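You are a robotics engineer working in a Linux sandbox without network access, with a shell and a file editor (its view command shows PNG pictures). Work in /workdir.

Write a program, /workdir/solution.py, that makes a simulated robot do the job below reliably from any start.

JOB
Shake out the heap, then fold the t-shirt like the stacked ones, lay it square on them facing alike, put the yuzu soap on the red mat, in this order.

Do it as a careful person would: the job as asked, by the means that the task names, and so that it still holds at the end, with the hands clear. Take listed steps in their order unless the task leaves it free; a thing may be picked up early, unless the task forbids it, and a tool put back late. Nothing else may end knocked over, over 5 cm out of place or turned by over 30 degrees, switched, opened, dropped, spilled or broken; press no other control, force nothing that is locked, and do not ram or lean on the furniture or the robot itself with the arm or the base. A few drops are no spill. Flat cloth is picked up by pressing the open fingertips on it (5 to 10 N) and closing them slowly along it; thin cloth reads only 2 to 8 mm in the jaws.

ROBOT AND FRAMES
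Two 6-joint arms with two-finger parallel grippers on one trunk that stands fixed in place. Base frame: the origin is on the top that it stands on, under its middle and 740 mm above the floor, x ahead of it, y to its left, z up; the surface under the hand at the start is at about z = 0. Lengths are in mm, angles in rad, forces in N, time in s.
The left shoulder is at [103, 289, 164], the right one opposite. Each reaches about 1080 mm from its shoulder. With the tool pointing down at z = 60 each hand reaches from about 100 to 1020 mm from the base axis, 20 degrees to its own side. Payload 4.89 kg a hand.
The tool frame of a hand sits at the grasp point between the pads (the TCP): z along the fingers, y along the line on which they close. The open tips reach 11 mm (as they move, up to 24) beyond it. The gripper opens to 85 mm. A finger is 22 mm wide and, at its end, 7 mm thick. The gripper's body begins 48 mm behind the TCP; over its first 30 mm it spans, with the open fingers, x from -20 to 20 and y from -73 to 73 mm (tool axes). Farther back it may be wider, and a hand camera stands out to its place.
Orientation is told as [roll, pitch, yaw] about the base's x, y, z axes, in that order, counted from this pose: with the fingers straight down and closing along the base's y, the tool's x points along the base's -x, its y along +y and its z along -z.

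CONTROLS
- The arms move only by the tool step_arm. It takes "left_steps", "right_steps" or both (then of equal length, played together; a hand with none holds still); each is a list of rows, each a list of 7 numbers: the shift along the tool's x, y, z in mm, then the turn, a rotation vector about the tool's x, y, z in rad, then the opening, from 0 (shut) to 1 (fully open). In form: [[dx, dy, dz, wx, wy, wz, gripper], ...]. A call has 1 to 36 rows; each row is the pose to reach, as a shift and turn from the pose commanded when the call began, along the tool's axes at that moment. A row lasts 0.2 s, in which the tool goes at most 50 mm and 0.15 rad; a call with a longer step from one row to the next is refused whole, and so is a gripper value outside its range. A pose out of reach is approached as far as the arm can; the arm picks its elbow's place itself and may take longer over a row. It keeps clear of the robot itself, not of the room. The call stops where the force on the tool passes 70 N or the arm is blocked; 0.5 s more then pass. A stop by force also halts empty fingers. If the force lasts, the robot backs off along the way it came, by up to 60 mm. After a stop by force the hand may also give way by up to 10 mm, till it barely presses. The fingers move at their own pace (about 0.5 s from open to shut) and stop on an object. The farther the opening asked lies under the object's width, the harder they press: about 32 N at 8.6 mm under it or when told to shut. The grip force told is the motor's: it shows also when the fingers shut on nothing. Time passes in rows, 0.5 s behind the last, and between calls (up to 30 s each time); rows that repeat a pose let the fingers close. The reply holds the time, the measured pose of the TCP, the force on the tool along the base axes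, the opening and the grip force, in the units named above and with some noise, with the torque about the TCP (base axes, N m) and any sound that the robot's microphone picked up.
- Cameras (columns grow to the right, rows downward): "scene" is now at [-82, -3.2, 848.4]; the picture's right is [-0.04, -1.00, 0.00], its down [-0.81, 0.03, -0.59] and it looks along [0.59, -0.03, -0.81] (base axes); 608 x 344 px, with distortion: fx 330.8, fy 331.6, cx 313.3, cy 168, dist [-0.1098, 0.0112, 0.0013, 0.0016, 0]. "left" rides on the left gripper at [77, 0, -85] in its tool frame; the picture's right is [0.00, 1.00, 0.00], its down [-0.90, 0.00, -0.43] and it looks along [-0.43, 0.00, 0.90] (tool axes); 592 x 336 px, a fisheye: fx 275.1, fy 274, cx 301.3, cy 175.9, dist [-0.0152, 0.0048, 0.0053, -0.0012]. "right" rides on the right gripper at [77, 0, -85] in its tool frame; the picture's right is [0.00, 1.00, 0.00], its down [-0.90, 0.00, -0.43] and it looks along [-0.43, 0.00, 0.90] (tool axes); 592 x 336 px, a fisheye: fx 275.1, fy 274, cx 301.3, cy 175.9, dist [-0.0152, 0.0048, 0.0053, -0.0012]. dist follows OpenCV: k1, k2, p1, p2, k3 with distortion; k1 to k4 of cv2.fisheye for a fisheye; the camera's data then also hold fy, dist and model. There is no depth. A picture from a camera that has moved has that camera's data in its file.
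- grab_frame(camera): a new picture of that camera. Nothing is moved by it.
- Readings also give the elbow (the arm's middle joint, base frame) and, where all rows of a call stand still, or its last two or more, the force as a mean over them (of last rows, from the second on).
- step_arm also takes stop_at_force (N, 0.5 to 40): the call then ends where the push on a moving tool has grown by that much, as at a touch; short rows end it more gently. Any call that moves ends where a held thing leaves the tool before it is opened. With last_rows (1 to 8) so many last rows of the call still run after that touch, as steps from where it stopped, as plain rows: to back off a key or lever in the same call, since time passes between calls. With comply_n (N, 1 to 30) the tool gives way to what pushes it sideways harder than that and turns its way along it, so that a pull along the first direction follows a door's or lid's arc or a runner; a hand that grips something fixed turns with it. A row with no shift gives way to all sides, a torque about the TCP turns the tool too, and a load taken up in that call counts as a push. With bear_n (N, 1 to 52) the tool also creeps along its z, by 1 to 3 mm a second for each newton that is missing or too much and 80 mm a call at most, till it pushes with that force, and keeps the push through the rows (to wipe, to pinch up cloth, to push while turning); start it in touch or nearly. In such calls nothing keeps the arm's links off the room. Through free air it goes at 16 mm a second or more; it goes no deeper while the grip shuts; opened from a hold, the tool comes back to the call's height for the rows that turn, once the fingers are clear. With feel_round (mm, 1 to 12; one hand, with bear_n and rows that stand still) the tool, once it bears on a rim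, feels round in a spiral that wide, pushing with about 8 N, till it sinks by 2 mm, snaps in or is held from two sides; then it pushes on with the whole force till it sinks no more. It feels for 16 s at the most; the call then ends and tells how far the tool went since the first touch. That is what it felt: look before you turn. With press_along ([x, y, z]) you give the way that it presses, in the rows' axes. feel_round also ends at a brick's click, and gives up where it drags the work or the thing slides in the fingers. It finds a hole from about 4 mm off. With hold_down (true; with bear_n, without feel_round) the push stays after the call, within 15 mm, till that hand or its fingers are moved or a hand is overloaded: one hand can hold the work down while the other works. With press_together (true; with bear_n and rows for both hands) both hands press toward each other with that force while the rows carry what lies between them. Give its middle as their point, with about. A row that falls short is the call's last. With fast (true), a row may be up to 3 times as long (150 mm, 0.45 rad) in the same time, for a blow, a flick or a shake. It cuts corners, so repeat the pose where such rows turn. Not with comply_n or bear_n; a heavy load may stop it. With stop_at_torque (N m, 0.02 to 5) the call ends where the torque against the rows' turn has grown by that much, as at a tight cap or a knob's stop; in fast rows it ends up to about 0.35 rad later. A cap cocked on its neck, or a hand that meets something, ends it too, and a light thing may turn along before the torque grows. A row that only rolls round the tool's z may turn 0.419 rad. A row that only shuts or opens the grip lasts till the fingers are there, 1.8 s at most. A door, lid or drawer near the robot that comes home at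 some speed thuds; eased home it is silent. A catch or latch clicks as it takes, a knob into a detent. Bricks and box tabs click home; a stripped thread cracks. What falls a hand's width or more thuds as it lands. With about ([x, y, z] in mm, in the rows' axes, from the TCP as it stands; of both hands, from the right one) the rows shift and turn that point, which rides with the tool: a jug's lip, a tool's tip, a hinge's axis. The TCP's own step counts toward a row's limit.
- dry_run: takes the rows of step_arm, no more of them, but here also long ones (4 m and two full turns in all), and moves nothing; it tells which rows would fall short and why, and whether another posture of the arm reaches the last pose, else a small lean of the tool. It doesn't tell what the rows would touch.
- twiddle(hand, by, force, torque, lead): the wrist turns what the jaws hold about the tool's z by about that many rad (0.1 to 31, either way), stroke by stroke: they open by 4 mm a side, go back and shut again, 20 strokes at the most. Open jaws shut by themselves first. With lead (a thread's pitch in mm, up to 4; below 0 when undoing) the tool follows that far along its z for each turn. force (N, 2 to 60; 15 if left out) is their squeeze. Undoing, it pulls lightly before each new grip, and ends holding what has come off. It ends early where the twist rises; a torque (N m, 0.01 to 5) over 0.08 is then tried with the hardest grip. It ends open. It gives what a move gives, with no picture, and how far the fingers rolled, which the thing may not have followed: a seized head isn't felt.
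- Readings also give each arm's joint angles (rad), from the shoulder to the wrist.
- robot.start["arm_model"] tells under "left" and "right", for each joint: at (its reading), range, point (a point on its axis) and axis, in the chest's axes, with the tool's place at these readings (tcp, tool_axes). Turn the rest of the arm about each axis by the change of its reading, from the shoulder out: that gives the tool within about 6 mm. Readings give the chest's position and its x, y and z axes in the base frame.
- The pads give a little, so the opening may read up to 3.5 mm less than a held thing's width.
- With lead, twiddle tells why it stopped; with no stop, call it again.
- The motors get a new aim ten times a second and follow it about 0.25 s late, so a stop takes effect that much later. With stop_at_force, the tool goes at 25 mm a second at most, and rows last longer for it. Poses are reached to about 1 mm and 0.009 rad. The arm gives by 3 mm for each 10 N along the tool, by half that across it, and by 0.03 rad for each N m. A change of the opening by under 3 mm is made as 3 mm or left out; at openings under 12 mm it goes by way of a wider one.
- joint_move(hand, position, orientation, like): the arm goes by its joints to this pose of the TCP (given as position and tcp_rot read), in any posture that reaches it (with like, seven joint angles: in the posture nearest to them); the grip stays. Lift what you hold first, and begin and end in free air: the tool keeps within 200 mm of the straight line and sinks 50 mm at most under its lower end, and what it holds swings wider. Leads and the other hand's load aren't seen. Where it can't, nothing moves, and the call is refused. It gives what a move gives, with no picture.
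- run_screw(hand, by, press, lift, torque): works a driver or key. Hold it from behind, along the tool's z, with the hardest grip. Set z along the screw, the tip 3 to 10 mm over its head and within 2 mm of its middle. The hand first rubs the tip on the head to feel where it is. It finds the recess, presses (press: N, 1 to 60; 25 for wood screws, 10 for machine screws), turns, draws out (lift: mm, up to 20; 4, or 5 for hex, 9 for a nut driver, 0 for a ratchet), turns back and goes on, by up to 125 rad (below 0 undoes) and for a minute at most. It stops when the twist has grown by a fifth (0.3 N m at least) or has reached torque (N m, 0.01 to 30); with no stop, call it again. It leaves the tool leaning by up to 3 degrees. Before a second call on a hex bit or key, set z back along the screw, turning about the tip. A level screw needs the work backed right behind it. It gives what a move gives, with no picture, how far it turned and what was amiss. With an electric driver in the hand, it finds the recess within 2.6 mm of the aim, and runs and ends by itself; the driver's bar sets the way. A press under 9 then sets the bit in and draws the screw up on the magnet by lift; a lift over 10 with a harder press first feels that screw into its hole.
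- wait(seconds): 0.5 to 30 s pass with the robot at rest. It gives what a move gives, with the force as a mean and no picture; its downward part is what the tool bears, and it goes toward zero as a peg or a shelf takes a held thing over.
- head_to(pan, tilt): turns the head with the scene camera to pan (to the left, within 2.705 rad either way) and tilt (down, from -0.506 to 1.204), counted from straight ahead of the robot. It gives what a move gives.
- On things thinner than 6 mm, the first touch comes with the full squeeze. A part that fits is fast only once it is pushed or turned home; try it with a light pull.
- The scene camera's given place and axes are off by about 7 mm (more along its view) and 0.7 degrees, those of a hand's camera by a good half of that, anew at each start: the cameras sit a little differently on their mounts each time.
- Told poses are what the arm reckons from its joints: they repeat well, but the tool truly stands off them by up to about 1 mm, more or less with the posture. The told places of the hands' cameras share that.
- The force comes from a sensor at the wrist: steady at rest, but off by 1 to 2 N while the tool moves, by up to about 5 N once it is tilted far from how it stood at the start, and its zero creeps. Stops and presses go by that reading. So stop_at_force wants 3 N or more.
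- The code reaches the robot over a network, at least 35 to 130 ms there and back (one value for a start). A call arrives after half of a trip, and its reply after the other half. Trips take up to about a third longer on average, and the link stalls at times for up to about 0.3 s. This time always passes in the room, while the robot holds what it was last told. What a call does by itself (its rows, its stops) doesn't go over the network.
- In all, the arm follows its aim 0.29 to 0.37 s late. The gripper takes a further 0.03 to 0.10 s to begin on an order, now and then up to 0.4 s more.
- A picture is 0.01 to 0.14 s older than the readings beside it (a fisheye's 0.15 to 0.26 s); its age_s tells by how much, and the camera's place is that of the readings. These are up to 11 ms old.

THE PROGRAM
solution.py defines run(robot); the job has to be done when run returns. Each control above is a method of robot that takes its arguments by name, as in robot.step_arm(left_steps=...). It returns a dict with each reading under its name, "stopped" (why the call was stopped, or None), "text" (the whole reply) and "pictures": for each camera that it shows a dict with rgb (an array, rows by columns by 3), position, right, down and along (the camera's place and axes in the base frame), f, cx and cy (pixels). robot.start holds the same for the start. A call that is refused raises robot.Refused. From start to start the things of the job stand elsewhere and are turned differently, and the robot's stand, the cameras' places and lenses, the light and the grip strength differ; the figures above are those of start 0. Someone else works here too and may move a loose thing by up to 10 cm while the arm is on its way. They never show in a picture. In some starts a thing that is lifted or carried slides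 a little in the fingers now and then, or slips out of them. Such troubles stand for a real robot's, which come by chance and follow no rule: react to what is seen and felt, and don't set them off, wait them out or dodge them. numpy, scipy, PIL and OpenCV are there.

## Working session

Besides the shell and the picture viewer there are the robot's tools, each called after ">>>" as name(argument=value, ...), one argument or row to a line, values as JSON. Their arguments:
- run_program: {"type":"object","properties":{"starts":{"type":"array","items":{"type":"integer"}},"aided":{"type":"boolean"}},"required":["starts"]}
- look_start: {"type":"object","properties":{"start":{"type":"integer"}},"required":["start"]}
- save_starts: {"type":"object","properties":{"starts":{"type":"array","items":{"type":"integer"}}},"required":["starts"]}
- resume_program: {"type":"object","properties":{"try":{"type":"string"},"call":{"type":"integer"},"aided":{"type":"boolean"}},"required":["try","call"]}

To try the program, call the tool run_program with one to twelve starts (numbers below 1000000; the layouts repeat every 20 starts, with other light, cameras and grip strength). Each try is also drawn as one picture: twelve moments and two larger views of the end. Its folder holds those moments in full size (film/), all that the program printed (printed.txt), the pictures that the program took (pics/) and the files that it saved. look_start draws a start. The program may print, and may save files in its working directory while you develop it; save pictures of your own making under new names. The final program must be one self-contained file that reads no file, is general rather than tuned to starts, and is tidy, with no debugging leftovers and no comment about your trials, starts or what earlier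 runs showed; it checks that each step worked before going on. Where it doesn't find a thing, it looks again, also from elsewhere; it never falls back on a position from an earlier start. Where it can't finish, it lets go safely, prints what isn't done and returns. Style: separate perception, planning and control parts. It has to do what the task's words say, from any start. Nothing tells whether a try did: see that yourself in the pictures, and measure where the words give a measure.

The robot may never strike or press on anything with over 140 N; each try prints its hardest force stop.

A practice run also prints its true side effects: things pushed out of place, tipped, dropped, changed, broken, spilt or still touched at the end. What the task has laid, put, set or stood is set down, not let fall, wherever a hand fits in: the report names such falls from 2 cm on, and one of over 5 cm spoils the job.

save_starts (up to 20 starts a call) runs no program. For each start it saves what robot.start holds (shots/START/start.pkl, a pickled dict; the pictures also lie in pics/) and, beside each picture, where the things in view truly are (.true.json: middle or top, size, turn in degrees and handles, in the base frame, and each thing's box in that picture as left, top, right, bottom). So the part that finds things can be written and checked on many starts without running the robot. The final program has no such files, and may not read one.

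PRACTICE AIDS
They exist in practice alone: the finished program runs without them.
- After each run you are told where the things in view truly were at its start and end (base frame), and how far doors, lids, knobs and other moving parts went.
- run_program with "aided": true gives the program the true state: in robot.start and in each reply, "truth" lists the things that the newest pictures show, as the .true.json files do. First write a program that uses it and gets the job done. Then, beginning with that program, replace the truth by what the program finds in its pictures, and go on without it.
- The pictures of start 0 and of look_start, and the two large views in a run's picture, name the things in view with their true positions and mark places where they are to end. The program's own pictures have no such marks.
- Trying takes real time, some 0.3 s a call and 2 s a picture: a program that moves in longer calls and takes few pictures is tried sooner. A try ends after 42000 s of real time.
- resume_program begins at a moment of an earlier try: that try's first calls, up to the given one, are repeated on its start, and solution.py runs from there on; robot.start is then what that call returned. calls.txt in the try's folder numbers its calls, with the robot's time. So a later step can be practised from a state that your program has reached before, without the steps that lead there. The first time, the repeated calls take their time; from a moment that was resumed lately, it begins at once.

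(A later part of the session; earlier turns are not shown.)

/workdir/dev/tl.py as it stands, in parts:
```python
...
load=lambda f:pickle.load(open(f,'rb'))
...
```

```bash
cd /workdir; sed -n 820,1269p solution.py
```

```text
        goal, pose = rows[-1][hand]
        missed = norm(measured[0] - pose[0])
        if self.reading["stopped"]:
            goal, pose = min((row[hand] for row in rows), key=lambda row: norm(measured[0] - row[1][0]))
        cut_short = self.reading["stopped"] or missed > 25 or "short by" in self.reading["text"]
        at_ease = (len(rows) > 1 and norm(pose[0] - rows[-2][hand][1][0]) < 0.5
                   and norm(vec(*self.reading[hand + "_ft_force"])) < 3)
        if cut_short or crept:
            goal = goal._replace(tip=goal.tip + measured[0] - pose[0])
        self.aim[hand], self.sent[hand] = goal, measured if cut_short or crept or at_ease else pose
        return missed


class Eyes:
    """Takes pictures, corrects the cameras' told places, and hands the pictures to the perception."""

    def __init__(self, arms):
        self.arms = arms
        self.table = self.free = np.ones(TABLE.shape, bool)    # the table's top, with and without the tray
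        self.scene_error = np.zeros(3)
        self.errors = {hand: camera_error(arms.picture(hand), *arms.pose(hand), arms.opening(hand)) for hand in HANDS}

    def scene(self, *heights):
        return self._views("scene", TABLE, map(TABLE.lifted, heights))

    def close_up(self, hand, centre, reach, *heights):
        grid = Grid(centre - reach, centre + reach, 1.5)
        return self._views(hand, grid, map(grid.lifted, heights))

    def shirt(self):
        view, = self.scene(CLOTH_Z)
        cloths = view.cloths(self.free)
        return Shirt(TABLE.points[cloths[0]], TABLE.outline(cloths[0]), view.prints(cloths[0])) if cloths else None

    def cloth_near(self, hand, place):
        view, = self.close_up(hand, place, 110, CLOTH_Z)
        cloths = view.cloths(TABLE.sample(self.free, view.grid.points) > 0.5, in_shade=True)
        return view.grid.points[np.any(cloths, 0)] if cloths else np.empty((0, 2))

    def soap_near(self, hand, place, reach):
        view, = self.close_up(hand, place, reach, SOAP_Z)
        return find_soap(view, TABLE.sample(self.table, view.grid.points) > 0.5)

    def hanging_print(self):
        """Whether the shirt that hangs between the hands shows its print to the robot."""
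        grid = Grid((0, HANGING_PLACE[1] - 200), (500, HANGING_PLACE[1] + 200), 2.5)
        view, = self._views("scene", grid, [grid.lifted(HANGING_PLACE[0])[..., ::-1]])
        return any(view.prints(cloth) for cloth in view.cloths()[:1])

    def _views(self, camera, grid, layers):
        picture = self.arms.picture(camera)
        if camera in HANDS:
            error, links = self.errors[camera] @ camera_axes(picture), self.arms.finger_links(camera)
        else:
            error, links = self.scene_error, self.arms.arm_links(LEFT) + self.arms.arm_links(RIGHT)
        picture = {**picture, "position": picture["position"] + error}
        return [View(picture, grid, points, links) for points in layers]


# --------------------------------------------------------------------- job

HEAD_POSES = ((0.08, 1.03), (-0.2, 0.95), (0.35, 0.95))
TIME_LIMIT, MOST_STAGES, MOST_HANGS, MOST_SOAP_TRIES = 1200.0, 80, 7, 8
TWO_LAYERS, ALL_LAYERS = 1.7, 5.0    # least readings of the jaws on the shirt, and on the folded shirt
SOAP_WIDTHS = (38.0, 24.0)    # as it lies flat, and on its side
TRAY_LOAD = 2.2    # a hand that lifts more than this has caught the tray's rim with the soap
SOAP_GRIP_HEIGHTS = (5.0, 22.0)    # down at the table, and clear of the tray's rim
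FOLD_TOLERANCE, PILE_TOLERANCE, PRINT_TOLERANCE = 25.0, 23.0, 40.0
FOLD_BULGE = 10.0    # by this much a shirt with soft folds looks larger than their lines make it
HEM_TUCK = 22.0    # the hem is aimed so far short of the collar, so that it doesn't show
LANDING_LAG = vec(9, 3)    # a shirt that is laid on the stack ends so far behind and to the right of its aim
LEFT_FROM = 280.0    # beyond this y the left hand makes a first grip
UNTWISTED = {LEFT: 0.0, RIGHT: 0.0}


class Job:
    """The steps of the job. Each stage of the shirt's way checks how it lies, acts, and returns the next stage."""

    def __init__(self, robot):
        self.arms = Arms(robot)
        self.eyes = Eyes(self.arms)
        self.room = self.stack = self.emblem = self.mat = None
        self.shakes = self.hangs = self.flat_lays = self.carries = 0

    # Looking.

    def survey(self):
        """Finds the table, the mat, the stack and the tray, and sets the scene camera right by the hand's view of the mat."""
        self.arms.move(Leg(OUT_OF_VIEW, QUICK))
        for pose in HEAD_POSES:
            self.arms.turn_head(*pose)
            ground, mat_level, tray_level, stack_level = self.eyes.scene(0.0, MAT_Z, TRAY_Z, STACK_Z)
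            table = find_table(ground)
            self.mat = mat = table is not None and find_mat(mat_level, table)
            self.stack, _ = mat and find_stack(stack_level, mat.centre) or (None, None)
            if self.stack:
                break
        else:
            raise Failed("the stack and the mat were not found")
        tray = find_tray(tray_level, self.stack, mat, table)
        self.stack, self.emblem = self.look_at_stack()
        error = self.mat.centre - mat.centre
        self.eyes.scene_error = at(error, 0) * (norm(error) < 45)
        self.eyes.table = TABLE.fill(TABLE.outline(table) + self.eyes.scene_error[:2])
        self.eyes.free = self.eyes.table & ~TABLE.fill(tray.corners(5) + error) & (TABLE.points[..., 0] > 110)
        self.room = ndimage.distance_transform_edt(self.eyes.free) * TABLE.cell

    def look_at_shirt(self):
        for goals, pose in zip((OUT_OF_VIEW, ASIDE, ASIDE), HEAD_POSES):
            self.arms.move(Leg(goals, QUICK), rest(1))
            self.arms.turn_head(*pose)
            shirt = self.eyes.shirt()
            if shirt:
                return shirt
        raise Failed("the shirt was not found")

    def look_at_stack(self, height=STACK_Z):
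        """Measures the mat and the stack, whose outline lies at that height, and finds the top shirt's print."""
        for back, z in ((0, 390), (60, 430), (-40, 350)):
            above = Goal(at(self.stack.point(-back), z), angle_of(self.stack.axis), UPRIGHT, FULL_OPENING)
            self.arms.move(Leg({LEFT: OUT_OF_VIEW[LEFT], RIGHT: above}, BRISK), rest(2))
            stack_level, mat_level = self.eyes.close_up(RIGHT, self.stack.centre, 330, height, MAT_Z)
            self.mat = find_mat(mat_level) or self.mat
            found = find_stack(stack_level, self.stack.centre)
            if found:
                return found
        raise Failed("no squarely folded shirt shows on top of the stack")

    # Handling the soap.

    def search_soap(self, hand, places):
        for place in places:
            for z in (240, 130):
                with suppress(Failed):
                    self.arms.move(Leg({hand: over_place(place, self.arms.feet[hand], z, opening=75.0)}, BRISK), rest(2))
                soap = self.eyes.soap_near(hand, place, 240)
                if soap:
                    return soap
        raise Failed("the soap was not found")

    def take_soap(self, hand, soap, grip_z):
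        """Comes down in steps, follows the soap where it is seen anew, and tells whether the jaws closed on it alone."""
        def over_soap(z):
            return {hand: over_place(soap.centre, self.arms.feet[hand], z, soap, 75.0)}

        for z in (110, 55, 55, 55):
            self.arms.move(Leg(over_soap(z), BRISK), rest(2))
            before, soap = soap, self.eyes.soap_near(hand, soap.centre, 170) or soap
            if z < 100 and norm(soap.centre - before.centre) < 10:
                break
        self.arms.move(Leg(over_soap(42)), rest(2))
        unloaded = self.arms.load(hand)
        touched = self.arms.move(Leg(over_soap(grip_z + 9)), stop_at_force=5)    # the fingers lengthen as they close
        grip = self.arms.aim[hand].tip + vec(0, 0, 4 if touched else -9)
        for width in SOAP_WIDTHS:
            self.arms.move(Leg({hand: Goal(grip, opening=width - 5)}), rest(1))
            if self.arms.opening(hand) > width - 3:
                self.arms.move(Leg({hand: Goal(grip + vec(0, 0, 12))}), rest(2))
                if self.arms.load(hand) < unloaded + TRAY_LOAD:
                    return True
                self.arms.move(Leg({hand: Goal(grip)}))
                break
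        return False

    def move_soap(self, hand, place, way, target, lift):
        """Lifts the soap by so much, carries it and sets it down; takes it up again till it is seen within the target."""
        misses = 0
        for _ in range(MOST_SOAP_TRIES):
            soap = self.search_soap(hand, [place, place + 110 * AHEAD, place + 120 * LEFTWARD, place - 120 * LEFTWARD])
            goal = target()
            if goal.overhang(soap) < 3:
                return
            with suppress(Failed):
                if self.take_soap(hand, soap, SOAP_GRIP_HEIGHTS[misses % 2]):
                    start = self.arms.aim[hand].tip + vec(0, 0, lift)
                    self.arms.move(*carrying_legs(hand, self.arms.feet[hand], start, way, goal))
                    self.arms.move(Leg({hand: Goal(at(goal.centre, -2))}), stop_at_force=4)
                else:
                    misses += 1
            place = self.arms.aim[hand].tip[:2]
            self.arms.move(Leg({hand: Goal(opening=65.0)}), rest(1), Leg({hand: Goal(at(place, 100))}))
        raise Failed("the soap could not be put in its place")

    def park_soap(self):
        """The soap lies where the shirt has to be spread, so it waits at a place that both hands reach."""
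        heap = self.look_at_shirt()
        soap = find_soap(*self.eyes.scene(SOAP_Z), self.eyes.table)
        soap = soap or self.search_soap(LEFT, [vec(x, y) for y in (400, 150) for x in (600, 400)])
        self.move_soap(LEFT, soap.centre, way_round_heap(heap.points), lambda: SOAP_REST, 17)

    def put_soap_on_mat(self):
        def mat():
            self.mat = find_mat(*self.eyes.close_up(RIGHT, self.mat.centre, 200, MAT_Z)) or self.mat
            return self.mat

        self.move_soap(RIGHT, SOAP_REST.centre, way_round_stack(self.stack, self.mat, self.arms.feet[RIGHT]), mat, 37)

    # Handling the shirt.

    def pinch(self, pinches, least=TWO_LAYERS):
        """Pinches up the cloth at each place, as the hand's own camera sees it, and tells where the hands hold it."""
        idle = {hand: ASIDE[hand] for hand in HANDS if not self.arms.holds(hand)}
        approach, held = Leg({**idle, **over_pinches(pinches, 170)}, QUICK), {}
        for _ in range(3):
            self.arms.move(approach, Leg(over_pinches(pinches, HOVER_Z), BRISK), rest(2))
            pinches = {hand: refit(pinch, self.eyes.cloth_near(hand, pinch.anchor)) or pinch for hand, pinch in pinches.items()}
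            down = over_pinches(pinches, 1.5)
            self.arms.move(Leg(over_pinches(pinches, 24)), Leg(down, CREEP), rest(1))
            depths = {hand: self.arms.tip_height(hand) for hand in pinches}
            leans = {hand: -self.arms.reachable(hand, down[hand]._replace(lean=-SCOOPING_LEAN * pinch.outward)).lean @ pinch.outward
                     for hand, pinch in pinches.items()}
            self.arms.move(*closing_legs(pinches, depths, leans), bear_n=PRESS)
            self.arms.tighten(pinches)
            held.update(pinches)
            pinches = {hand: pinch for hand, pinch in pinches.items() if self.arms.opening(hand) < least}
            if not pinches:
                return held
            approach = Leg(over_pinches(pinches, 10), rows=3)
        raise Failed("the jaws did not get hold of the cloth")

    def trail(self, hand):
        """Shakes the shirt in one hand and trails it over the table; gives a pinch at what hung lowest."""
        for z in (690, 440):
            self.arms.move(*trailing_legs(hand, self.arms.aim[hand].tip[:2], z))
            shirt = self.eyes.shirt()
            pinch = shirt and tip_pinch(shirt.points, -SIDE[hand] * LEFTWARD)
            if pinch and norm(pinch.anchor - self.arms.aim[hand].tip[:2]) > 190:
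                return pinch
        raise Failed("the shirt does not hang out")

    def hang(self, length, twists=None):
        """Lifts the shirt by both hands, draws it taut between them and shakes it."""
        self.hangs += 1
        if self.hangs > MOST_HANGS:
            raise Failed("the shirt does not come flat")
        span, z = Span.of(self.arms.aim), length + 26
        span = Span(max(span.width - 12, 200), twists or span.twists)
        self.arms.move(Leg(shifted(self.arms.aim, vec(0, 0, 70)), BRISK), Leg(span.goals(HANGING_PLACE, z), BRISK), rest(1))
        if not self.arms.move(Leg(span._replace(width=640).goals(HANGING_PLACE, z)), stop_at_force=3):
            raise Failed("the shirt did not come taut between the hands")
        span = span._replace(width=Span.of(self.arms.aim).width - 9)
        goals = span.goals(HANGING_PLACE, z)
        self.arms.move(Leg(goals), *shaking_legs(goals), rest(1))
        return span

    def let_go(self, forward, inset=INSET):
        """Leaves the edge that the hands have put down; where they can't draw off, they rise straight up."""
        try:
            self.arms.move(*leaving_legs(self.arms.aim, forward, inset))
        except Failed:
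            self.arms.move(Leg(shifted(self.arms.aim, 0, 30.0)), Leg(shifted(self.arms.aim, vec(0, 0, 110))))

    def lay(self, span, length, wish, forward=AHEAD, needs=()):
        """Lays the hanging shirt out on the free part of the table, with the held edge near a wished place."""
        end = roomy_place(self.room, wish, forward, [(INSET, way * span.width / 2, 35) for way in (1, -1)] + list(needs))
        self.arms.move(*laying_legs(span, length, end, forward))
        self.let_go(forward)

    def fold_side(self, points, neck, axis, outward, reach):
        """Folds one side in, sleeve and all, over the line that lies so far outward of the neck."""
        at_sleeve, at_hem = HANDS if outward[1] > 0 else HANDS[::-1]
        hem, sleeve = side_pinches(points, axis, outward)
        held = self.pinch({at_hem: hem, at_sleeve: sleeve})
        neck = neck + outward * ((held[at_hem].anchor - hem.anchor) @ outward)
        places = {at_hem: held[at_hem].anchor, at_sleeve: drawn_out(held[at_sleeve].anchor, neck, axis, outward)}
        self.arms.move(*folding_legs(self.arms.aim, places, neck + reach * outward, -outward, 14), rest(1))
        self.let_go(-outward)

    def lift_packet(self, pinches, length):
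        """Takes the open end of the folded shirt and lifts it a little. Gives the hands' poses at the grip;
        if a layer is seen to stay behind, the end is put back instead."""
        held = self.pinch(pinches, ALL_LAYERS)
        grip, outward = dict(self.arms.aim), held[LEFT].outward
        self.arms.move(*peeling_legs(grip, -outward, length, (0.1, 0.4)))
        if all(extent(self.eyes.cloth_near(hand, pinch.anchor), pinch.anchor, outward, (-15, 0, 15)).max() < -0.25 * length
               for hand, pinch in held.items()):
            return grip
        self.arms.move(*peeling_legs(grip, -outward, length, (0.1, 0.04)))
        self.let_go(outward, STRIP_INSET)
        return None

    # The stages of the shirt's way.

    def put_down(self):
        """After a mishap, whatever the hands still hold is set down in the middle of the table."""
        self.arms.move(Leg(raised(self.arms.aim, 120)))
        holding = [hand for hand in HANDS if self.arms.holds(hand)]
        span = Span(200.0 if len(holding) == 2 else 0.0, UNTWISTED)
        self.arms.move(Leg({hand: ASIDE[hand]._replace(opening=40.0) for hand in HANDS if hand not in holding}, BRISK))
        for z, opening in ((560, None), (40, None), (45, 40.0), (200, None)) if holding else ():
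            goals = span.goals(vec(470, 150), z)
            self.arms.move(Leg({hand: goals[hand]._replace(opening=opening) for hand in holding}, BRISK, 2))
        return self.shake_out

    def shake_out(self):
        """Takes the heap by a jutting end; every other time by its middle, which undoes tangles that an end does not."""
        self.shakes, self.hangs = self.shakes + 1, 0
        try:
            shirt = self.look_at_shirt()
        except Failed:
            if self.carries:
                return self.take_back
            raise
        end = pinch_near(shirt, most_jutting(shirt.outline, shirt.points, 95))
        return self.spread_across(end if self.shakes % 2 else middle_pinch(shirt.points), 2)

    def spread_across(self, pinch, regrasps):
        """The hands take turns at the shirt's lowest end, which brings them to two far corners, and lay it out."""
        hand = RIGHT if pinch.anchor[1] < LEFT_FROM else LEFT
        self.pinch({hand: pinch})
        for _ in range(regrasps):
            self.pinch({OTHER[hand]: self.trail(hand)})
            hand = OTHER[hand]
        self.lay(self.hang(340, UNTWISTED), 340, vec(655, 140))
        return self.spread_further

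    def spread_further(self, forward=AHEAD, hem_tried=False):
        """Makes out how the shirt was laid, and goes on with the best corners that lie free."""
        shirt = self.look_at_shirt()
        lay = fit_lay(shirt, forward)
        if lay.match < 0.8:
            return self.shake_out
        if lie_free(lay.hem, 100) and not hem_tried:
            across = left_of(unit(lay.hem[0].place - lay.hem[1].place))
            return self.spread_by_hem(shirt, across * np.sign(across @ (lay.hem[0].place - shirt.points.mean(0))))
        if lie_free(lay.sleeves, 45):
            return self.spread_by_sleeves(shirt, lay.sleeves)
        return self.spread_across(tip_pinch(shirt.points, -forward), 1)

    def spread_by_sleeves(self, shirt, sleeves):
        """Laid out by its sleeves, the shirt shows both corners of its hem."""
        forward = heading(0.2)
        self.pinch(share_out([pinch_near(shirt, sleeve.place) for sleeve in sleeves]))
        self.lay(self.hang(370, UNTWISTED), 370, vec(660, 140), forward, [(-370, -SHIRT_WIDTH / 2, 40)])
        return lambda: self.spread_further(forward)

    def spread_by_hem(self, shirt, outward, left_way=LEFTWARD):
        """Lays the shirt flat on its front with the collar toward the robot, after a half turn if it needs one."""
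        self.pinch(end_pinches(shirt.points, outward, left_way=left_way))
        length = SHIRT_LENGTH - 12
        span = self.hang(length)
        if span.width < 1.1 * SHIRT_WIDTH and self.eyes.hanging_print():
            self.arms.move(*turning_legs(span, length))
            self.let_go(-LEFTWARD)
            return lambda: self.spread_by_hem(self.look_at_shirt(), -LEFTWARD, AHEAD)
        self.lay(span, length, vec(660, 85), needs=[(-355, -262, 22), (0, -SHIRT_WIDTH / 2, 40)])
        return self.fold_sides

    def fold_sides(self):
        """Folds both sides in, sleeves and all, to the width of the stacked shirts."""
        self.flat_lays += 1
        shirt = self.look_at_shirt()
        body = find_flat_body(shirt, 14 + 3 * self.flat_lays)
        if not body:
            return lambda: self.spread_further(hem_tried=True)
        neck = find_neck(shirt.points, body)
        axis = unit(neck - body.point(-body.length / 2))
        left, width = -left_of(axis), (self.stack.width - FOLD_BULGE) * body.width / SHIRT_WIDTH
        self.fold_side(shirt.points, neck, axis, left, width / 2)
        shirt = self.look_at_shirt()
        edge = np.median(extent(shirt.points, neck, left, np.linspace(-430, -50, 11)))
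        if not abs(edge - width / 2) < FOLD_TOLERANCE:
            raise Failed("the first side did not fold over")
        self.fold_side(shirt.points, neck, axis, -left, width - edge)
        return lambda: self.fold_in_half(axis)

    def fold_in_half(self, axis):
        """Draws the strip straight and folds the hem over the sleeves, up to the collar."""
        shirt = self.look_at_shirt()
        strip, unevenness = measure_body(shirt.points, axis, np.linspace(40, 400, 13))
        if not strip or max(abs(strip.width + FOLD_BULGE - self.stack.width), unevenness) > FOLD_TOLERANCE:
            raise Failed("the second side did not fold over")
        held, pull = self.pinch(end_pinches(shirt.points, -strip.axis, STRIP_INSET)), -90 * strip.axis
        drawn, places = shifted(self.arms.aim, at(pull, 20)), {hand: held[hand].anchor + pull for hand in HANDS}
        line = (places[LEFT] + places[RIGHT]) / 2 + ((SHIRT_LENGTH - HEM_TUCK) / 2 - STRIP_INSET) * strip.axis
        self.arms.move(Leg(drawn, SLOW), *folding_legs(drawn, places, line, strip.axis, 20), rest(1))
        self.let_go(strip.axis, STRIP_INSET)
        return lambda: self.put_on_stack(strip.axis)

    def put_on_stack(self, axis):
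        """Carries the folded shirt by two corners and lays it on the stack, front up and collar on collar."""
        self.stack, self.emblem = self.look_at_stack()
        for _ in range(3):
            shirt = self.look_at_shirt()
            packet, unevenness = measure_body(shirt.points, axis)
            if not packet or max(abs(packet.length - FOLD_BULGE - self.stack.length), unevenness) > FOLD_TOLERANCE:
                raise Failed("the shirt did not fold in half")
            pinches = end_pinches(shirt.points, packet.axis, PACKET_INSET)
            station = packet.local(pinches[LEFT].anchor / 2 + pinches[RIGHT].anchor / 2)[0]
            length = station + packet.length / 2 - FOLD_BULGE
            grip = self.lift_packet(pinches, length)
            if grip:
                self.carries += 1
                end = self.stack.point(*LANDING_LAG + (station, 0))
                self.arms.move(*stacking_legs(grip, -packet.axis, length, end, self.stack.axis))
                self.let_go(self.stack.axis, PACKET_INSET)
                return self.check_pile
        raise Failed("the jaws did not get hold of all layers")

    def check_pile(self):
        """Done if the pile has kept its outline and shows a print where it did before; else the shirt comes off again."""
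        try:
            pile, emblem = self.look_at_stack(PILE_Z + 16)
        except Failed:
            return self.take_back
        square = self.stack.overhang(pile) < PILE_TOLERANCE and norm(emblem - self.emblem) < PRINT_TOLERANCE
        return None if square else self.take_back

    def take_back(self):
        """Plucks the shirt off the stack by its top layer, reaching no deeper than it must."""
        over = {RIGHT: Goal(at(self.stack.centre, 130), angle_of(self.stack.axis), UPRIGHT, 45.0)}
        for z in PILE_Z + vec(8, -2, -12, -20):
            self.arms.move(Leg(over, BRISK), Leg({RIGHT: Goal(at(self.stack.centre, z))}), rest(1),
                           Leg({RIGHT: Goal(opening=0.0)}, rows=6))
            if self.arms.holds(RIGHT):
                self.arms.move(Leg(shifted(over, vec(0, 0, 400))))
                break
        raise Failed("the shirt did not lie square on the stack")

    def fold_and_stack(self):
        stage, trouble = self.shake_out, "the shirt does not come flat"
        for _ in range(MOST_STAGES):
            try:
                stage = stage()
            except Failed as reason:
                stage, trouble = self.put_down, str(reason)
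            if not stage:
                return
            if stage in (self.shake_out, self.take_back) and self.arms.time() > TIME_LIMIT:
                break
        raise Failed(trouble)

    def withdraw(self):
        with suppress(Failed):
            self.arms.move(Leg(raised(self.arms.aim, 260, 60.0), BRISK))


def run(robot):
    job = Job(robot)
    steps = [("find the stack and the mat", job.survey), ("clear the soap out of the way", job.park_soap),
             ("shake out, fold and stack the t-shirt", job.fold_and_stack),
             ("put the soap on the mat", job.put_soap_on_mat)]
    while steps:
        try:
            steps[0][1]()
        except (Failed, robot.Refused) as reason:
            print(f"Not done: {'; '.join(name for name, _ in steps)}. Reason: {reason}.")
            break
        steps.pop(0)
    job.withdraw()
```

>>> run_program(
  starts=[120,121,122,123,124,125,126,127,128,129,130,131],
)

```text
start 120: the program ran to its end; ended at 385 s after 199 calls; force stops 0; side effects: none; picture: runs/027_start120/film.png
truly, at the start (base frame, mm): blue t-shirt middle [463.0, 106.0, 37.0], its own corners (two of the hem, then the upper outer ends) [[469.0, 179.0, 3.0], [484.0, 94.0, 20.0], [361.0, 94.0, 1.0], [541.0, 158.0, 1.0]], the middle of its top edge [412.0, 15.0, 3.0], 16% lying open; yuzu soap middle [684.0, 380.0, 12.0], turned -116.0 degrees; red mat top [531.0, -524.0, 6.0], turned -71.0 degrees; folded blue t-shirt middle [465.0, -356.0, 36.0], turned -70.0 degrees; folded blue t-shirt middle [478.0, -357.0, 15.0], turned -72.0 degrees
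truly, at the end (base frame, mm): blue t-shirt middle [450.0, -357.0, 58.0], its own corners (two of the hem, then the upper outer ends) [[534.0, -271.0, 56.0], [569.0, -347.0, 62.0], [449.0, -323.0, 52.0], [441.0, -242.0, 57.0]], the middle of its top edge [567.0, -327.0, 57.0], 29% lying open; yuzu soap middle [532.0, -524.0, 19.0], turned 19.0 degrees; red mat top [531.0, -524.0, 6.0], turned -71.0 degrees; black guest tray middle [491.0, -408.0, 10.0], turned -71.0 degrees; folded blue t-shirt middle [478.0, -357.0, 15.0], turned -72.0 degrees

start 121: the program ran to its end; ended at 272 s after 143 calls; force stops 0; side effects: none; picture: runs/027_start121/film.png
truly, at the start (base frame, mm): blue t-shirt middle [423.0, 113.0, 35.0], its own corners (two of the hem, then the upper outer ends) [[361.0, 92.0, 1.0], [415.0, 136.0, 1.0], [527.0, 96.0, 2.0], [444.0, 73.0, 1.0]], the middle of its top edge [437.0, 91.0, 77.0], 17% lying open; yuzu soap middle [659.0, 415.0, 12.0], turned -69.0 degrees; red mat top [458.0, -517.0, 6.0], turned -85.0 degrees; folded blue t-shirt middle [434.0, -338.0, 36.0], turned -83.0 degrees; folded blue t-shirt middle [448.0, -338.0, 15.0], turned -86.0 degrees; black guest tray middle [446.0, -394.0, 10.0], turned -85.0 degrees
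truly, at the end (base frame, mm): blue t-shirt middle [418.0, -342.0, 58.0], its own corners (two of the hem, then the upper outer ends) [[526.0, -277.0, 57.0], [525.0, -379.0, 63.0], [444.0, -313.0, 55.0], [408.0, -368.0, 55.0]], the middle of its top edge [537.0, -324.0, 53.0], 28% lying open; yuzu soap middle [460.0, -518.0, 19.0], turned -174.0 degrees; red mat top [458.0, -517.0, 6.0], turned -85.0 degrees; black guest tray middle [446.0, -394.0, 10.0], turned -85.0 degrees; folded blue t-shirt middle [448.0, -338.0, 15.0], turned -86.0 degrees

start 122: the program ran to its end; ended at 281 s after 154 calls; force stops 0; side effects: none; picture: runs/027_start122/film.png
truly, at the start (base frame, mm): blue t-shirt middle [440.0, 164.0, 37.0], its own corners (two of the hem, then the upper outer ends) [[442.0, 237.0, 3.0], [462.0, 152.0, 20.0], [340.0, 145.0, 1.0], [516.0, 220.0, 1.0]], the middle of its top edge [395.0, 70.0, 3.0], 16% lying open; yuzu soap middle [656.0, 444.0, 12.0], turned -86.0 degrees; red mat top [416.0, -522.0, 6.0], turned -108.0 degrees; folded blue t-shirt middle [465.0, -348.0, 36.0], turned -107.0 degrees
truly, at the end (base frame, mm): blue t-shirt middle [456.0, -353.0, 58.0], its own corners (two of the hem, then the upper outer ends) [[576.0, -338.0, 55.0], [537.0, -434.0, 58.0], [486.0, -423.0, 56.0], [487.0, -316.0, 62.0]], the middle of its top edge [577.0, -378.0, 48.0], 29% lying open; yuzu soap middle [417.0, -524.0, 19.0], turned 162.0 degrees; red mat top [416.0, -522.0, 6.0], turned -108.0 degrees; black guest tray middle [454.0, -405.0, 10.0], turned -108.0 degrees; folded blue t-shirt middle [465.0, -348.0, 36.0], turned -107.0 degrees; folded blue t-shirt middle [472.0, -358.0, 15.0], turned -109.0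 degrees

start 123: the program ran to its end; ended at 282 s after 157 calls; force stops 0; side effects: none; picture: runs/027_start123/film.png
truly, at the start (base frame, mm): blue t-shirt middle [429.0, 141.0, 35.0], its own corners (two of the hem, then the upper outer ends) [[370.0, 113.0, 1.0], [419.0, 162.0, 1.0], [535.0, 134.0, 2.0], [455.0, 102.0, 1.0]], the middle of its top edge [445.0, 120.0, 77.0], 17% lying open; yuzu soap middle [532.0, 392.0, 12.0], turned -115.0 degrees; red mat top [516.0, -540.0, 6.0], turned -86.0 degrees; folded blue t-shirt middle [496.0, -361.0, 36.0], turned -85.0 degrees; folded blue t-shirt middle [508.0, -366.0, 15.0], turned -87.0 degrees; black guest tray middle [507.0, -417.0, 10.0], turned -86.0 degrees
truly, at the end (base frame, mm): blue t-shirt middle [482.0, -362.0, 60.0], its own corners (two of the hem, then the upper outer ends) [[589.0, -309.0, 52.0], [589.0, -386.0, 54.0], [481.0, -342.0, 51.0], [508.0, -390.0, 59.0]], the middle of its top edge [609.0, -356.0, 48.0], 28% lying open; yuzu soap middle [517.0, -538.0, 19.0], turned 4.0 degrees; red mat top [516.0, -540.0, 6.0], turned -86.0 degrees; black guest tray middle [507.0, -417.0, 10.0], turned -86.0 degrees; folded blue t-shirt middle [496.0, -361.0, 36.0], turned -85.0 degrees; folded blue t-shirt middle [508.0, -366.0, 15.0], turned -87.0 degrees

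start 124: the program ran to its end; ended at 288 s after 158 calls; force stops 0; side effects: none; picture: runs/027_start124/film.png
truly, at the start (base frame, mm): blue t-shirt middle [479.0, 107.0, 37.0], its own corners (two of the hem, then the upper outer ends) [[490.0, 180.0, 3.0], [499.0, 93.0, 20.0], [377.0, 102.0, 1.0], [561.0, 154.0, 1.0]], the middle of its top edge [423.0, 20.0, 3.0], 16% lying open; yuzu soap middle [659.0, 296.0, 12.0], turned -72.0 degrees; red mat top [426.0, -499.0, 6.0], turned -112.0 degrees; folded blue t-shirt middle [486.0, -328.0, 36.0], turned -110.0 degrees; folded blue t-shirt middle [492.0, -342.0, 15.0], turned -113.0 degrees
truly, at the end (base frame, mm): blue t-shirt middle [483.0, -329.0, 59.0], its own corners (two of the hem, then the upper outer ends) [[608.0, -322.0, 60.0], [578.0, -388.0, 60.0], [475.0, -421.0, 56.0], [496.0, -302.0, 59.0]], the middle of its top edge [589.0, -373.0, 57.0], 28% lying open; yuzu soap middle [427.0, -500.0, 19.0], turned 158.0 degrees; red mat top [426.0, -499.0, 6.0], turned -112.0 degrees; black guest tray middle [471.0, -384.0, 10.0], turned -112.0 degrees; folded blue t-shirt middle [486.0, -328.0, 36.0], turned -110.0 degrees; folded blue t-shirt middle [492.0, -342.0, 15.0], turned -113.0 degrees

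start 125: the program ran to its end; ended at 376 s after 205 calls; force stops 0; side effects: none; picture: runs/027_start125/film.png
truly, at the start (base frame, mm): blue t-shirt middle [466.0, 144.0, 37.0], its own corners (two of the hem, then the upper outer ends) [[472.0, 217.0, 3.0], [487.0, 131.0, 20.0], [365.0, 131.0, 1.0], [544.0, 197.0, 1.0]], the middle of its top edge [416.0, 53.0, 3.0], 16% lying open; yuzu soap middle [606.0, 447.0, 12.0], turned -102.0 degrees; red mat top [507.0, -486.0, 6.0], turned -76.0 degrees; folded blue t-shirt middle [457.0, -312.0, 36.0], turned -75.0 degrees; folded blue t-shirt middle [471.0, -311.0, 15.0], turned -78.0 degrees
truly, at the end (base frame, mm): blue t-shirt middle [444.0, -319.0, 59.0], its own corners (two of the hem, then the upper outer ends) [[538.0, -244.0, 58.0], [567.0, -348.0, 52.0], [504.0, -359.0, 56.0], [455.0, -291.0, 61.0]], the middle of its top edge [555.0, -268.0, 48.0], 28% lying open; yuzu soap middle [506.0, -486.0, 19.0], turned 14.0 degrees; red mat top [507.0, -486.0, 6.0], turned -76.0 degrees; black guest tray middle [478.0, -366.0, 10.0], turned -76.0 degrees; folded blue t-shirt middle [471.0, -311.0, 15.0], turned -78.0 degrees

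start 126: the program ran to its end; ended at 574 s after 291 calls; force stops 0; side effects: none; picture: runs/027_start126/film.png
truly, at the start (base frame, mm): blue t-shirt middle [450.0, 167.0, 35.0], its own corners (two of the hem, then the upper outer ends) [[509.0, 195.0, 1.0], [461.0, 146.0, 1.0], [345.0, 174.0, 2.0], [424.0, 206.0, 1.0]], the middle of its top edge [434.0, 188.0, 77.0], 17% lying open; yuzu soap middle [560.0, 326.0, 12.0], turned -123.0 degrees; red mat top [504.0, -557.0, 6.0], turned -96.0 degrees; folded blue t-shirt middle [517.0, -377.0, 36.0], turned -95.0 degrees
truly, at the end (base frame, mm): blue t-shirt middle [510.0, -377.0, 59.0], its own corners (two of the hem, then the upper outer ends) [[634.0, -354.0, 61.0], [598.0, -438.0, 66.0], [527.0, -346.0, 57.0], [522.0, -405.0, 56.0]], the middle of its top edge [624.0, -397.0, 54.0], 28% lying open; yuzu soap middle [505.0, -557.0, 19.0], turned -6.0 degrees; red mat top [504.0, -557.0, 6.0], turned -96.0 degrees; black guest tray middle [518.0, -435.0, 10.0], turned -96.0 degrees; folded blue t-shirt middle [517.0, -377.0, 36.0], turned -95.0 degrees; folded blue t-shirt middle [526.0, -392.0, 15.0], turned -98.0 degrees

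start 127: the program ran to its end; ended at 238 s after 136 calls; force stops 0; side effects: none; picture: runs/027_start127/film.png
truly, at the start (base frame, mm): blue t-shirt middle [450.0, 121.0, 35.0], its own corners (two of the hem, then the upper outer ends) [[512.0, 140.0, 1.0], [457.0, 98.0, 1.0], [346.0, 143.0, 2.0], [430.0, 163.0, 1.0]], the middle of its top edge [437.0, 144.0, 77.0], 17% lying open; yuzu soap middle [569.0, 341.0, 12.0], turned -132.0 degrees; red mat top [441.0, -550.0, 6.0], turned -81.0 degrees; folded blue t-shirt middle [406.0, -374.0, 36.0], turned -80.0 degrees
truly, at the end (base frame, mm): blue t-shirt middle [398.0, -373.0, 62.0], its own corners (two of the hem, then the upper outer ends) [[509.0, -335.0, 61.0], [520.0, -406.0, 62.0], [385.0, -360.0, 54.0], [382.0, -347.0, 57.0]], the middle of its top edge [513.0, -357.0, 54.0], 28% lying open; yuzu soap middle [443.0, -550.0, 19.0], turned 10.0 degrees; red mat top [441.0, -550.0, 6.0], turned -81.0 degrees; black guest tray middle [422.0, -429.0, 10.0], turned -81.0 degrees; folded blue t-shirt middle [406.0, -374.0, 36.0], turned -80.0 degrees; folded blue t-shirt middle [420.0, -373.0, 15.0], turned -82.0 degrees

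start 128: the program ran to its end; ended at 313 s after 158 calls; force stops 0; side effects: none; picture: runs/027_start128/film.png
truly, at the start (base frame, mm): blue t-shirt middle [399.0, 155.0, 37.0], its own corners (two of the hem, then the upper outer ends) [[397.0, 82.0, 3.0], [377.0, 166.0, 20.0], [499.0, 174.0, 1.0], [324.0, 98.0, 1.0]], the middle of its top edge [444.0, 249.0, 3.0], 17% lying open; yuzu soap middle [619.0, 490.0, 12.0], turned -106.0 degrees; red mat top [544.0, -523.0, 6.0], turned -65.0 degrees
truly, at the end (base frame, mm): blue t-shirt middle [446.0, -370.0, 61.0], its own corners (two of the hem, then the upper outer ends) [[519.0, -289.0, 59.0], [564.0, -358.0, 57.0], [440.0, -359.0, 52.0], [465.0, -363.0, 58.0]], the middle of its top edge [519.0, -342.0, 68.0], 28% lying open; yuzu soap middle [545.0, -527.0, 19.0], turned 27.0 degrees; red mat top [544.0, -523.0, 6.0], turned -65.0 degrees; black guest tray middle [491.0, -412.0, 10.0], turned -65.0 degrees; folded blue t-shirt middle [460.0, -364.0, 36.0], turned -63.0 degrees; folded blue t-shirt middle [473.0, -365.0, 15.0], turned -66.0 degrees

start 129: the program ran to its end; ended at 332 s after 176 calls; force stops 0; side effects: none; picture: runs/027_start129/film.png
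truly, at the start (base frame, mm): blue t-shirt middle [439.0, 120.0, 37.0], its own corners (two of the hem, then the upper outer ends) [[432.0, 47.0, 3.0], [418.0, 133.0, 20.0], [540.0, 131.0, 1.0], [360.0, 69.0, 1.0]], the middle of its top edge [491.0, 211.0, 3.0], 17% lying open; yuzu soap middle [579.0, 465.0, 12.0], turned -81.0 degrees; red mat top [427.0, -553.0, 6.0], turned -105.0 degrees
truly, at the end (base frame, mm): blue t-shirt middle [456.0, -373.0, 58.0], its own corners (two of the hem, then the upper outer ends) [[566.0, -341.0, 56.0], [554.0, -450.0, 55.0], [478.0, -339.0, 54.0], [463.0, -415.0, 58.0]], the middle of its top edge [578.0, -403.0, 49.0], 28% lying open; yuzu soap middle [426.0, -551.0, 19.0], turned 165.0 degrees; red mat top [427.0, -553.0, 6.0], turned -105.0 degrees; black guest tray middle [458.0, -434.0, 10.0], turned -105.0 degrees; folded blue t-shirt middle [466.0, -377.0, 36.0], turned -103.0 degrees; folded blue t-shirt middle [473.0, -393.0, 15.0], turned -106.0 degrees

start 130: the program ran to its end; ended at 277 s after 154 calls; force stops 0; side effects: none; picture: runs/027_start130/film.png
truly, at the start (base frame, mm): blue t-shirt middle [468.0, 129.0, 37.0], its own corners (two of the hem, then the upper outer ends) [[476.0, 202.0, 3.0], [490.0, 116.0, 20.0], [367.0, 118.0, 1.0], [548.0, 180.0, 1.0]], the middle of its top edge [417.0, 39.0, 3.0], 16% lying open; yuzu soap middle [609.0, 393.0, 12.0], turned -85.0 degrees; red mat top [492.0, -516.0, 6.0], turned -97.0 degrees; folded blue t-shirt middle [507.0, -336.0, 36.0], turned -96.0 degrees
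truly, at the end (base frame, mm): blue t-shirt middle [501.0, -335.0, 59.0], its own corners (two of the hem, then the upper outer ends) [[623.0, -303.0, 56.0], [613.0, -375.0, 55.0], [505.0, -318.0, 69.0], [514.0, -259.0, 57.0]], the middle of its top edge [617.0, -342.0, 54.0], 27% lying open; yuzu soap middle [494.0, -517.0, 19.0], turned 173.0 degrees; red mat top [492.0, -516.0, 6.0], turned -97.0 degrees; black guest tray middle [507.0, -394.0, 10.0], turned -97.0 degrees; folded blue t-shirt middle [507.0, -336.0, 36.0], turned -96.0 degrees; folded blue t-shirt middle [516.0, -348.0, 15.0], turned -98.0 degrees

start 131: the program ran to its end; ended at 314 s after 162 calls; force stops 0; side effects: none; picture: runs/027_start131/film.png
truly, at the start (base frame, mm): blue t-shirt middle [384.0, 138.0, 35.0], its own corners (two of the hem, then the upper outer ends) [[326.0, 109.0, 1.0], [373.0, 160.0, 1.0], [490.0, 136.0, 2.0], [411.0, 101.0, 1.0]], the middle of its top edge [401.0, 118.0, 77.0], 17% lying open; yuzu soap middle [511.0, 541.0, 12.0], turned -98.0 degrees; red mat top [477.0, -473.0, 6.0], turned -89.0 degrees; folded blue t-shirt middle [467.0, -293.0, 36.0], turned -88.0 degrees; folded blue t-shirt middle [477.0, -303.0, 15.0], turned -91.0 degrees; black guest tray middle [475.0, -350.0, 10.0], turned -89.0 degrees
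truly, at the end (base frame, mm): blue t-shirt middle [453.0, -292.0, 61.0], its own corners (two of the hem, then the upper outer ends) [[557.0, -270.0, 61.0], [549.0, -386.0, 56.0], [473.0, -281.0, 51.0], [481.0, -310.0, 56.0]], the middle of its top edge [573.0, -269.0, 61.0], 28% lying open; yuzu soap middle [479.0, -476.0, 19.0], turned 0.0 degrees; red mat top [477.0, -473.0, 6.0], turned -89.0 degrees; black guest tray middle [475.0, -350.0, 10.0], turned -89.0 degrees; folded blue t-shirt middle [467.0, -293.0, 36.0], turned -88.0 degrees; folded blue t-shirt middle [477.0, -303.0, 15.0], turned -91.0 degrees
```

```bash
cd /workdir; for d in runs/027_*; do echo $d; cat $d/printed.txt; ls $d/pics | wc -l; done; ls runs/027_start120 runs/027_start120/film; ls runs/027_start120/pics | tail -30; cat dev/pile2.py; cat dev/mont.py
```

```text
runs/027_start120
128
runs/027_start121
96
runs/027_start122
104
runs/027_start123
106
runs/027_start124
106
runs/027_start125
126
runs/027_start126
180
runs/027_start127
96
runs/027_start128
104
runs/027_start129
112
runs/027_start130
106
runs/027_start131
104
runs/027_start120:
calls.txt
film
film.png
pics
printed.txt
solution.py

runs/027_start120/film:
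00_0s.png
01_14s.png
02_51s.png
03_66s.png
04_108s.png
05_131s.png
06_178s.png
07_206s.png
08_250s.png
09_293s.png
10_350s.png
11_385s.png
184_left.json
184_left.png
185_right.json
185_right.png
193_right.json
193_right.png
195_scene.json
195_scene.png
197_left.json
197_left.png
198_right.json
198_right.png
203_left.json
203_left.png
204_right.json
204_right.png
209_right.json
209_right.png
211_right.json
211_right.png
212_right.json
212_right.png
214_right.json
214_right.png
216_right.json
216_right.png
226_right.json
226_right.png
227_right.json
227_right.png
"""pile2.py run out: plan views of the stack before and the pile after, with the true box of the top shirt"""
from tl import *
ims=[];labs=[]
for f in files(sys.argv[1]+'_start*/*check_pile.look_at_stack_right'):
    d=load(f);T=d['truth'];t=T.get('blue t-shirt');s=T.get('folded blue t-shirt3')
    S=Box(*d['stack']);B=Box(np.array(s['centre'][:2]),heading(np.radians(s['yaw']+90)),244,215) if s else Box(S.point(3,4),S.axis,244,215)
    g=Grid(S.centre-330,S.centre+330,1.5);v=View(d['pic'],g,g.lifted(62),d['links2']);r=find_stack(v,S.centre)
    c=v.cloths()[0];L=B.local(g.points[c])
    print(name(f)[:8],'stack',B.local(S.centre),round(S.length),round(S.width),'pile along',np.percentile(L[:,0],[0,2,98,100]).round(),'across',np.percentile(L[:,1],[0,2,98,100]).round(),r and ('box',round(r[0].length),round(r[0].width),round(np.degrees(wrap(angle_of(r[0].axis)-angle_of(B.axis)))),'fill',round(g.area(c)/r[0].length/r[0].width,2),'print',B.local(r[1]).round().tolist()))
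    if t and 'corners' in t: print('          corners seen',*[L[np.argmax(L@w)].round() for w in((1,1),(-1,1),(-1,-1),(1,-1))],'true',*[(lambda C:C[np.argmax(C@w)].round())(B.local(np.array(t['corners'])[:,:2])) for w in((1,1),(-1,1),(-1,-1),(1,-1))],'z',t['centre'][2],t['top_z'],'own',*B.local(np.array(t['own_corners']+[t['neck']])[:,:2]).round())
    G2=Grid((-165,-155),(165,155),1.);P=B.centre+G2.points[...,:1]*B.axis+G2.points[...,1:]*left_of(B.axis)
    px=project(d['pic'],np.dstack([P,np.full(G2.shape,62.)])).astype(np.float32);im=cv2.remap(d['pic']['rgb'],px[...,0],px[...,1],cv2.INTER_LINEAR)[::-1,::-1,::-1].copy()
    U=Box(vec(0,0),AHEAD,244,215);poly(im,U.corners(),(0,255,0),G2);poly(im,U.corners(15),(0,255,255),G2)
    ims.append(im);labs.append(name(f)[:8])
mont(ims,sys.argv[2],5,1,labs)
import sys,cv2,numpy as np
def mont(files,out,cols=3,scale=1.0,labels=None):
    ims=[cv2.imread(f) if isinstance(f,str) else f for f in files]
    h=max(i.shape[0] for i in ims);w=max(i.shape[1] for i in ims)
    rows=(len(ims)+cols-1)//cols
    M=np.zeros((rows*h,cols*w,3),np.uint8)
    for k,i in enumerate(ims):
        i=i.copy()
        lab=labels[k] if labels else (files[k][-32:] if isinstance(files[k],str) else str(k))
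        cv2.putText(i,lab,(4,14),0,0.45,(0,255,255),1)
        M[k//cols*h:k//cols*h+i.shape[0],k%cols*w:k%cols*w+i.shape[1]]=i
    if scale!=1:M=cv2.resize(M,None,fx=scale,fy=scale,interpolation=cv2.INTER_AREA if scale<1 else cv2.INTER_CUBIC)
    cv2.imwrite(out,M)
if __name__=='__main__':
    mont(sys.argv[4:],sys.argv[1],int(sys.argv[2]),float(sys.argv[3]))
```

View /workdir/runs/027_start128/film.png

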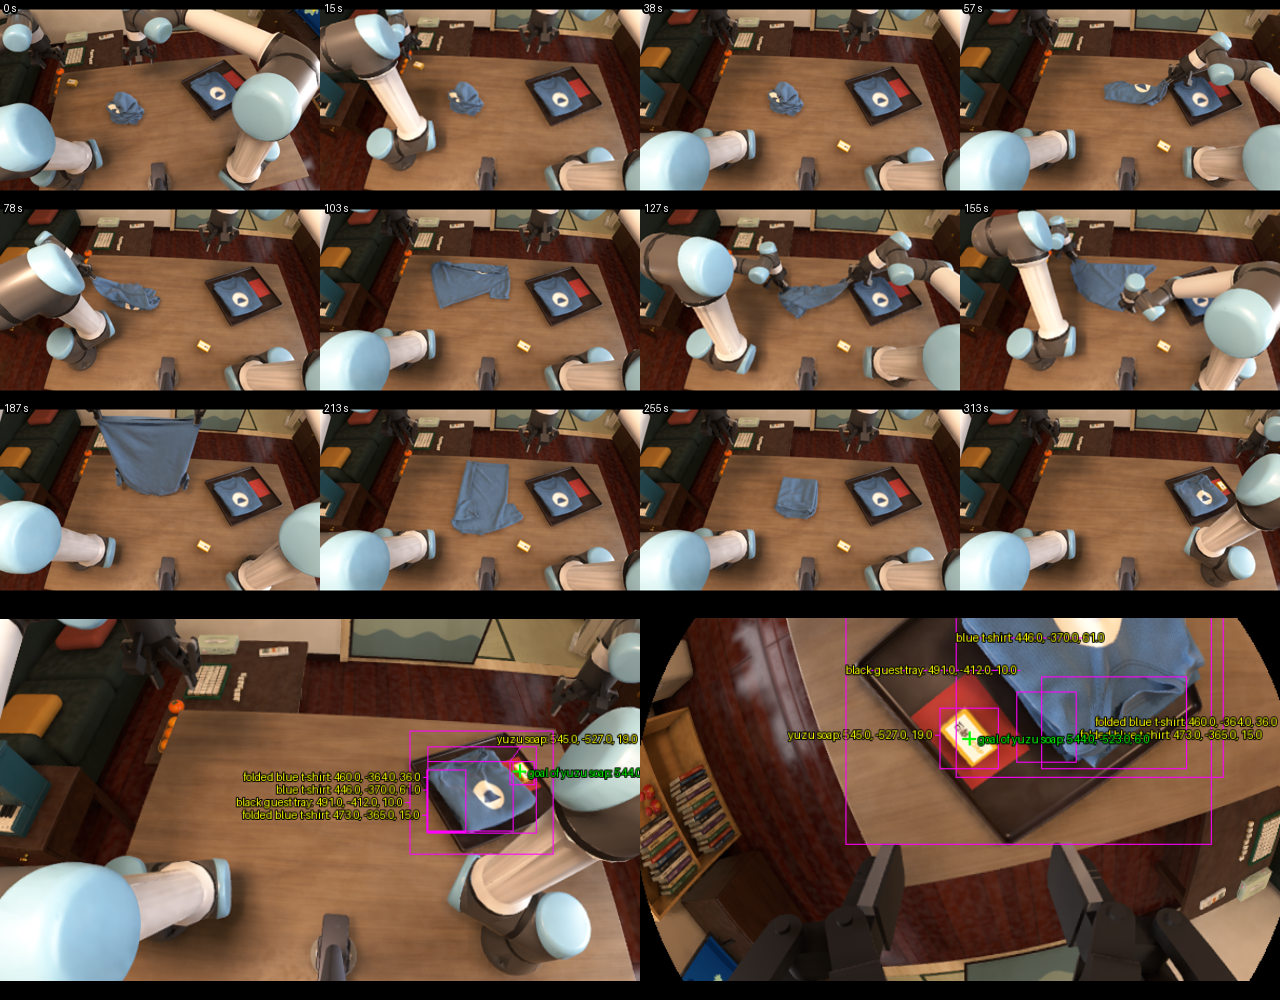

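```bash
cd /workdir; cat dev/tl.py; cat runs/027_start128/pics/$(ls runs/027_start128/pics | grep json | tail -1); echo; tail -45 runs/027_start128/calls.txt | cut -c1-200; ls shots/8 shots/8/pics; python3 -c "
import json;d=json.load(open('/workdir/shots/8/pics/000_scene.true.json'));print(json.dumps(d)[:2500])"
```

```text
import glob,pickle,json,sys
exec(open('/workdir/dev/src/a_base.py').read()+open('/workdir/dev/src/b_see.py').read())
from mont import mont
np.set_printoptions(precision=1,suppress=True,linewidth=200)
load=lambda f:pickle.load(open(f,'rb'))
files=lambda p:sorted(glob.glob('/workdir/runs/'+p+'.pkl'),key=lambda f:(len(f.split('/')[-2]),f))
name=lambda f:f.split('_start')[1][:-4]
def cloth_of(d):
    v=View(d['pic'],TABLE,TABLE.lifted(CLOTH_Z),links_of(d));y=TABLE.points[...,1];x=TABLE.points[...,0]
    r=[c for c in v.cloths((x<830)&(x>110)&(y<560)) if TABLE.points[c][:,1].mean()>-200]
    return v,(r or v.cloths((y>-200)&(x>110)))[0]
G=Grid((130,-250),(830,550),2.)
def canvas(d,G=G):
    px=project(d['pic'],G.lifted(CLOTH_Z)).astype(np.float32);return cv2.remap(d['pic']['rgb'],px[...,0],px[...,1],cv2.INTER_LINEAR)[::-1,::-1,::-1].copy()
def uv(p,G=G): return tuple(np.round((np.array(G.shape)-1-(p-G.low)/G.cell)[::-1]).astype(int).tolist())
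def dot(im,p,c,r=3,G=G): cv2.circle(im,uv(p,G),r,c,1)
def line(im,p,q,c,G=G): cv2.line(im,uv(p,G),uv(q,G),c,1)
def poly(im,P,c,G=G): [line(im,p,q,c,G) for p,q in zip(P,np.roll(P,1,0))]
def links_of(d): return d['links2'] if 'links2' in d else [(a,b,68.) for c in d.get('links',[]) for a,b in zip(c,c[1:])]
{"position": [468.8, -510.6, 337.5], "right": [0.2145, 0.9767, -0.001], "down": [0.8814, -0.1932, 0.431], "along": [0.4208, -0.0934, -0.9024], "f": 275.1, "cx": 301.3, "cy": 175.9, "fy": 274.0, "dist": [-0.0152, 0.0048, 0.0053, -0.0012], "model": "fisheye", "age_s": 0.249}
114 230.7 s grab_frame
115 234.3 s step_arm
116 234.4 s grab_frame
117 234.6 s grab_frame
118 236.4 s step_arm
119 239.4 s step_arm
120 242.2 s step_arm
121 248.1 s step_arm
122 250.3 s step_arm
123 253.1 s step_arm
124 253.3 s grab_frame
125 254.9 s step_arm
126 255.1 s grab_frame
127 257.7 s step_arm
128 257.9 s grab_frame
129 258.0 s grab_frame
130 259.9 s step_arm
131 263.3 s step_arm
132 269.8 s step_arm
133 271.2 s step_arm
134 272.8 s step_arm
135 273.0 s grab_frame
136 273.1 s grab_frame
137 280.4 s step_arm
138 282.9 s step_arm
139 286.1 s step_arm
140 286.3 s grab_frame
141 288.8 s step_arm
142 288.9 s grab_frame
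143 289.1 s grab_frame
144 290.7 s step_arm
145 290.8 s grab_frame
146 292.3 s step_arm
147 292.4 s grab_frame
148 293.8 s step_arm
149 295.8 s step_arm
150 297.2 s step_arm
151 298.6 s step_arm
152 304.4 s step_arm
153 307.3 s step_arm
154 308.9 s step_arm
155 310.9 s step_arm
156 311.1 s grab_frame
157 311.2 s grab_frame
158 312.9 s step_arm
shots/8:
pics
start.pkl

shots/8/pics:
000_left.json
000_left.png
000_left.true.json
000_right.json
000_right.png
000_right.true.json
000_scene.json
000_scene.png
000_scene.true.json
{"time_s": 0.0, "things": [{"name": "blue t-shirt", "centre": [399.0, 155.0, 37.0], "corners": [[426.0, 254.0, 2.0], [300.0, 89.0, 10.0], [364.0, 48.0, 3.0], [512.0, 168.0, 5.0]], "top_z": 132.0, "own_corners": [[397.0, 82.0, 3.0], [377.0, 166.0, 20.0], [499.0, 174.0, 1.0], [324.0, 98.0, 1.0]], "lies_open": 0.17, "neck": [444.0, 249.0, 3.0], "box": [214, 157, 275, 210]}, {"name": "yuzu soap", "centre": [619.0, 490.0, 12.0], "size": [58.0, 38.0, 24.0], "yaw": -106.0, "tilt": 0, "foot_top_z": [0.0, 24.0], "box": [149, 138, 168, 151]}, {"name": "red mat", "top": [544.0, -523.0, 6.0], "size": [90.0, 120.0], "yaw": -65.0}, {"name": "folded blue t-shirt", "centre": [460.0, -364.0, 36.0], "size": [215.0, 244.0, 21.0], "yaw": -63.0, "tilt": 0, "foot_top_z": [26.0, 46.0], "box": [347, 122, 426, 184]}, {"name": "folded blue t-shirt", "centre": [473.0, -365.0, 15.0], "size": [215.0, 244.0, 21.0], "yaw": -66.0, "tilt": 0, "foot_top_z": [3.0, 27.0], "box": [349, 143, 407, 185]}]}
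```

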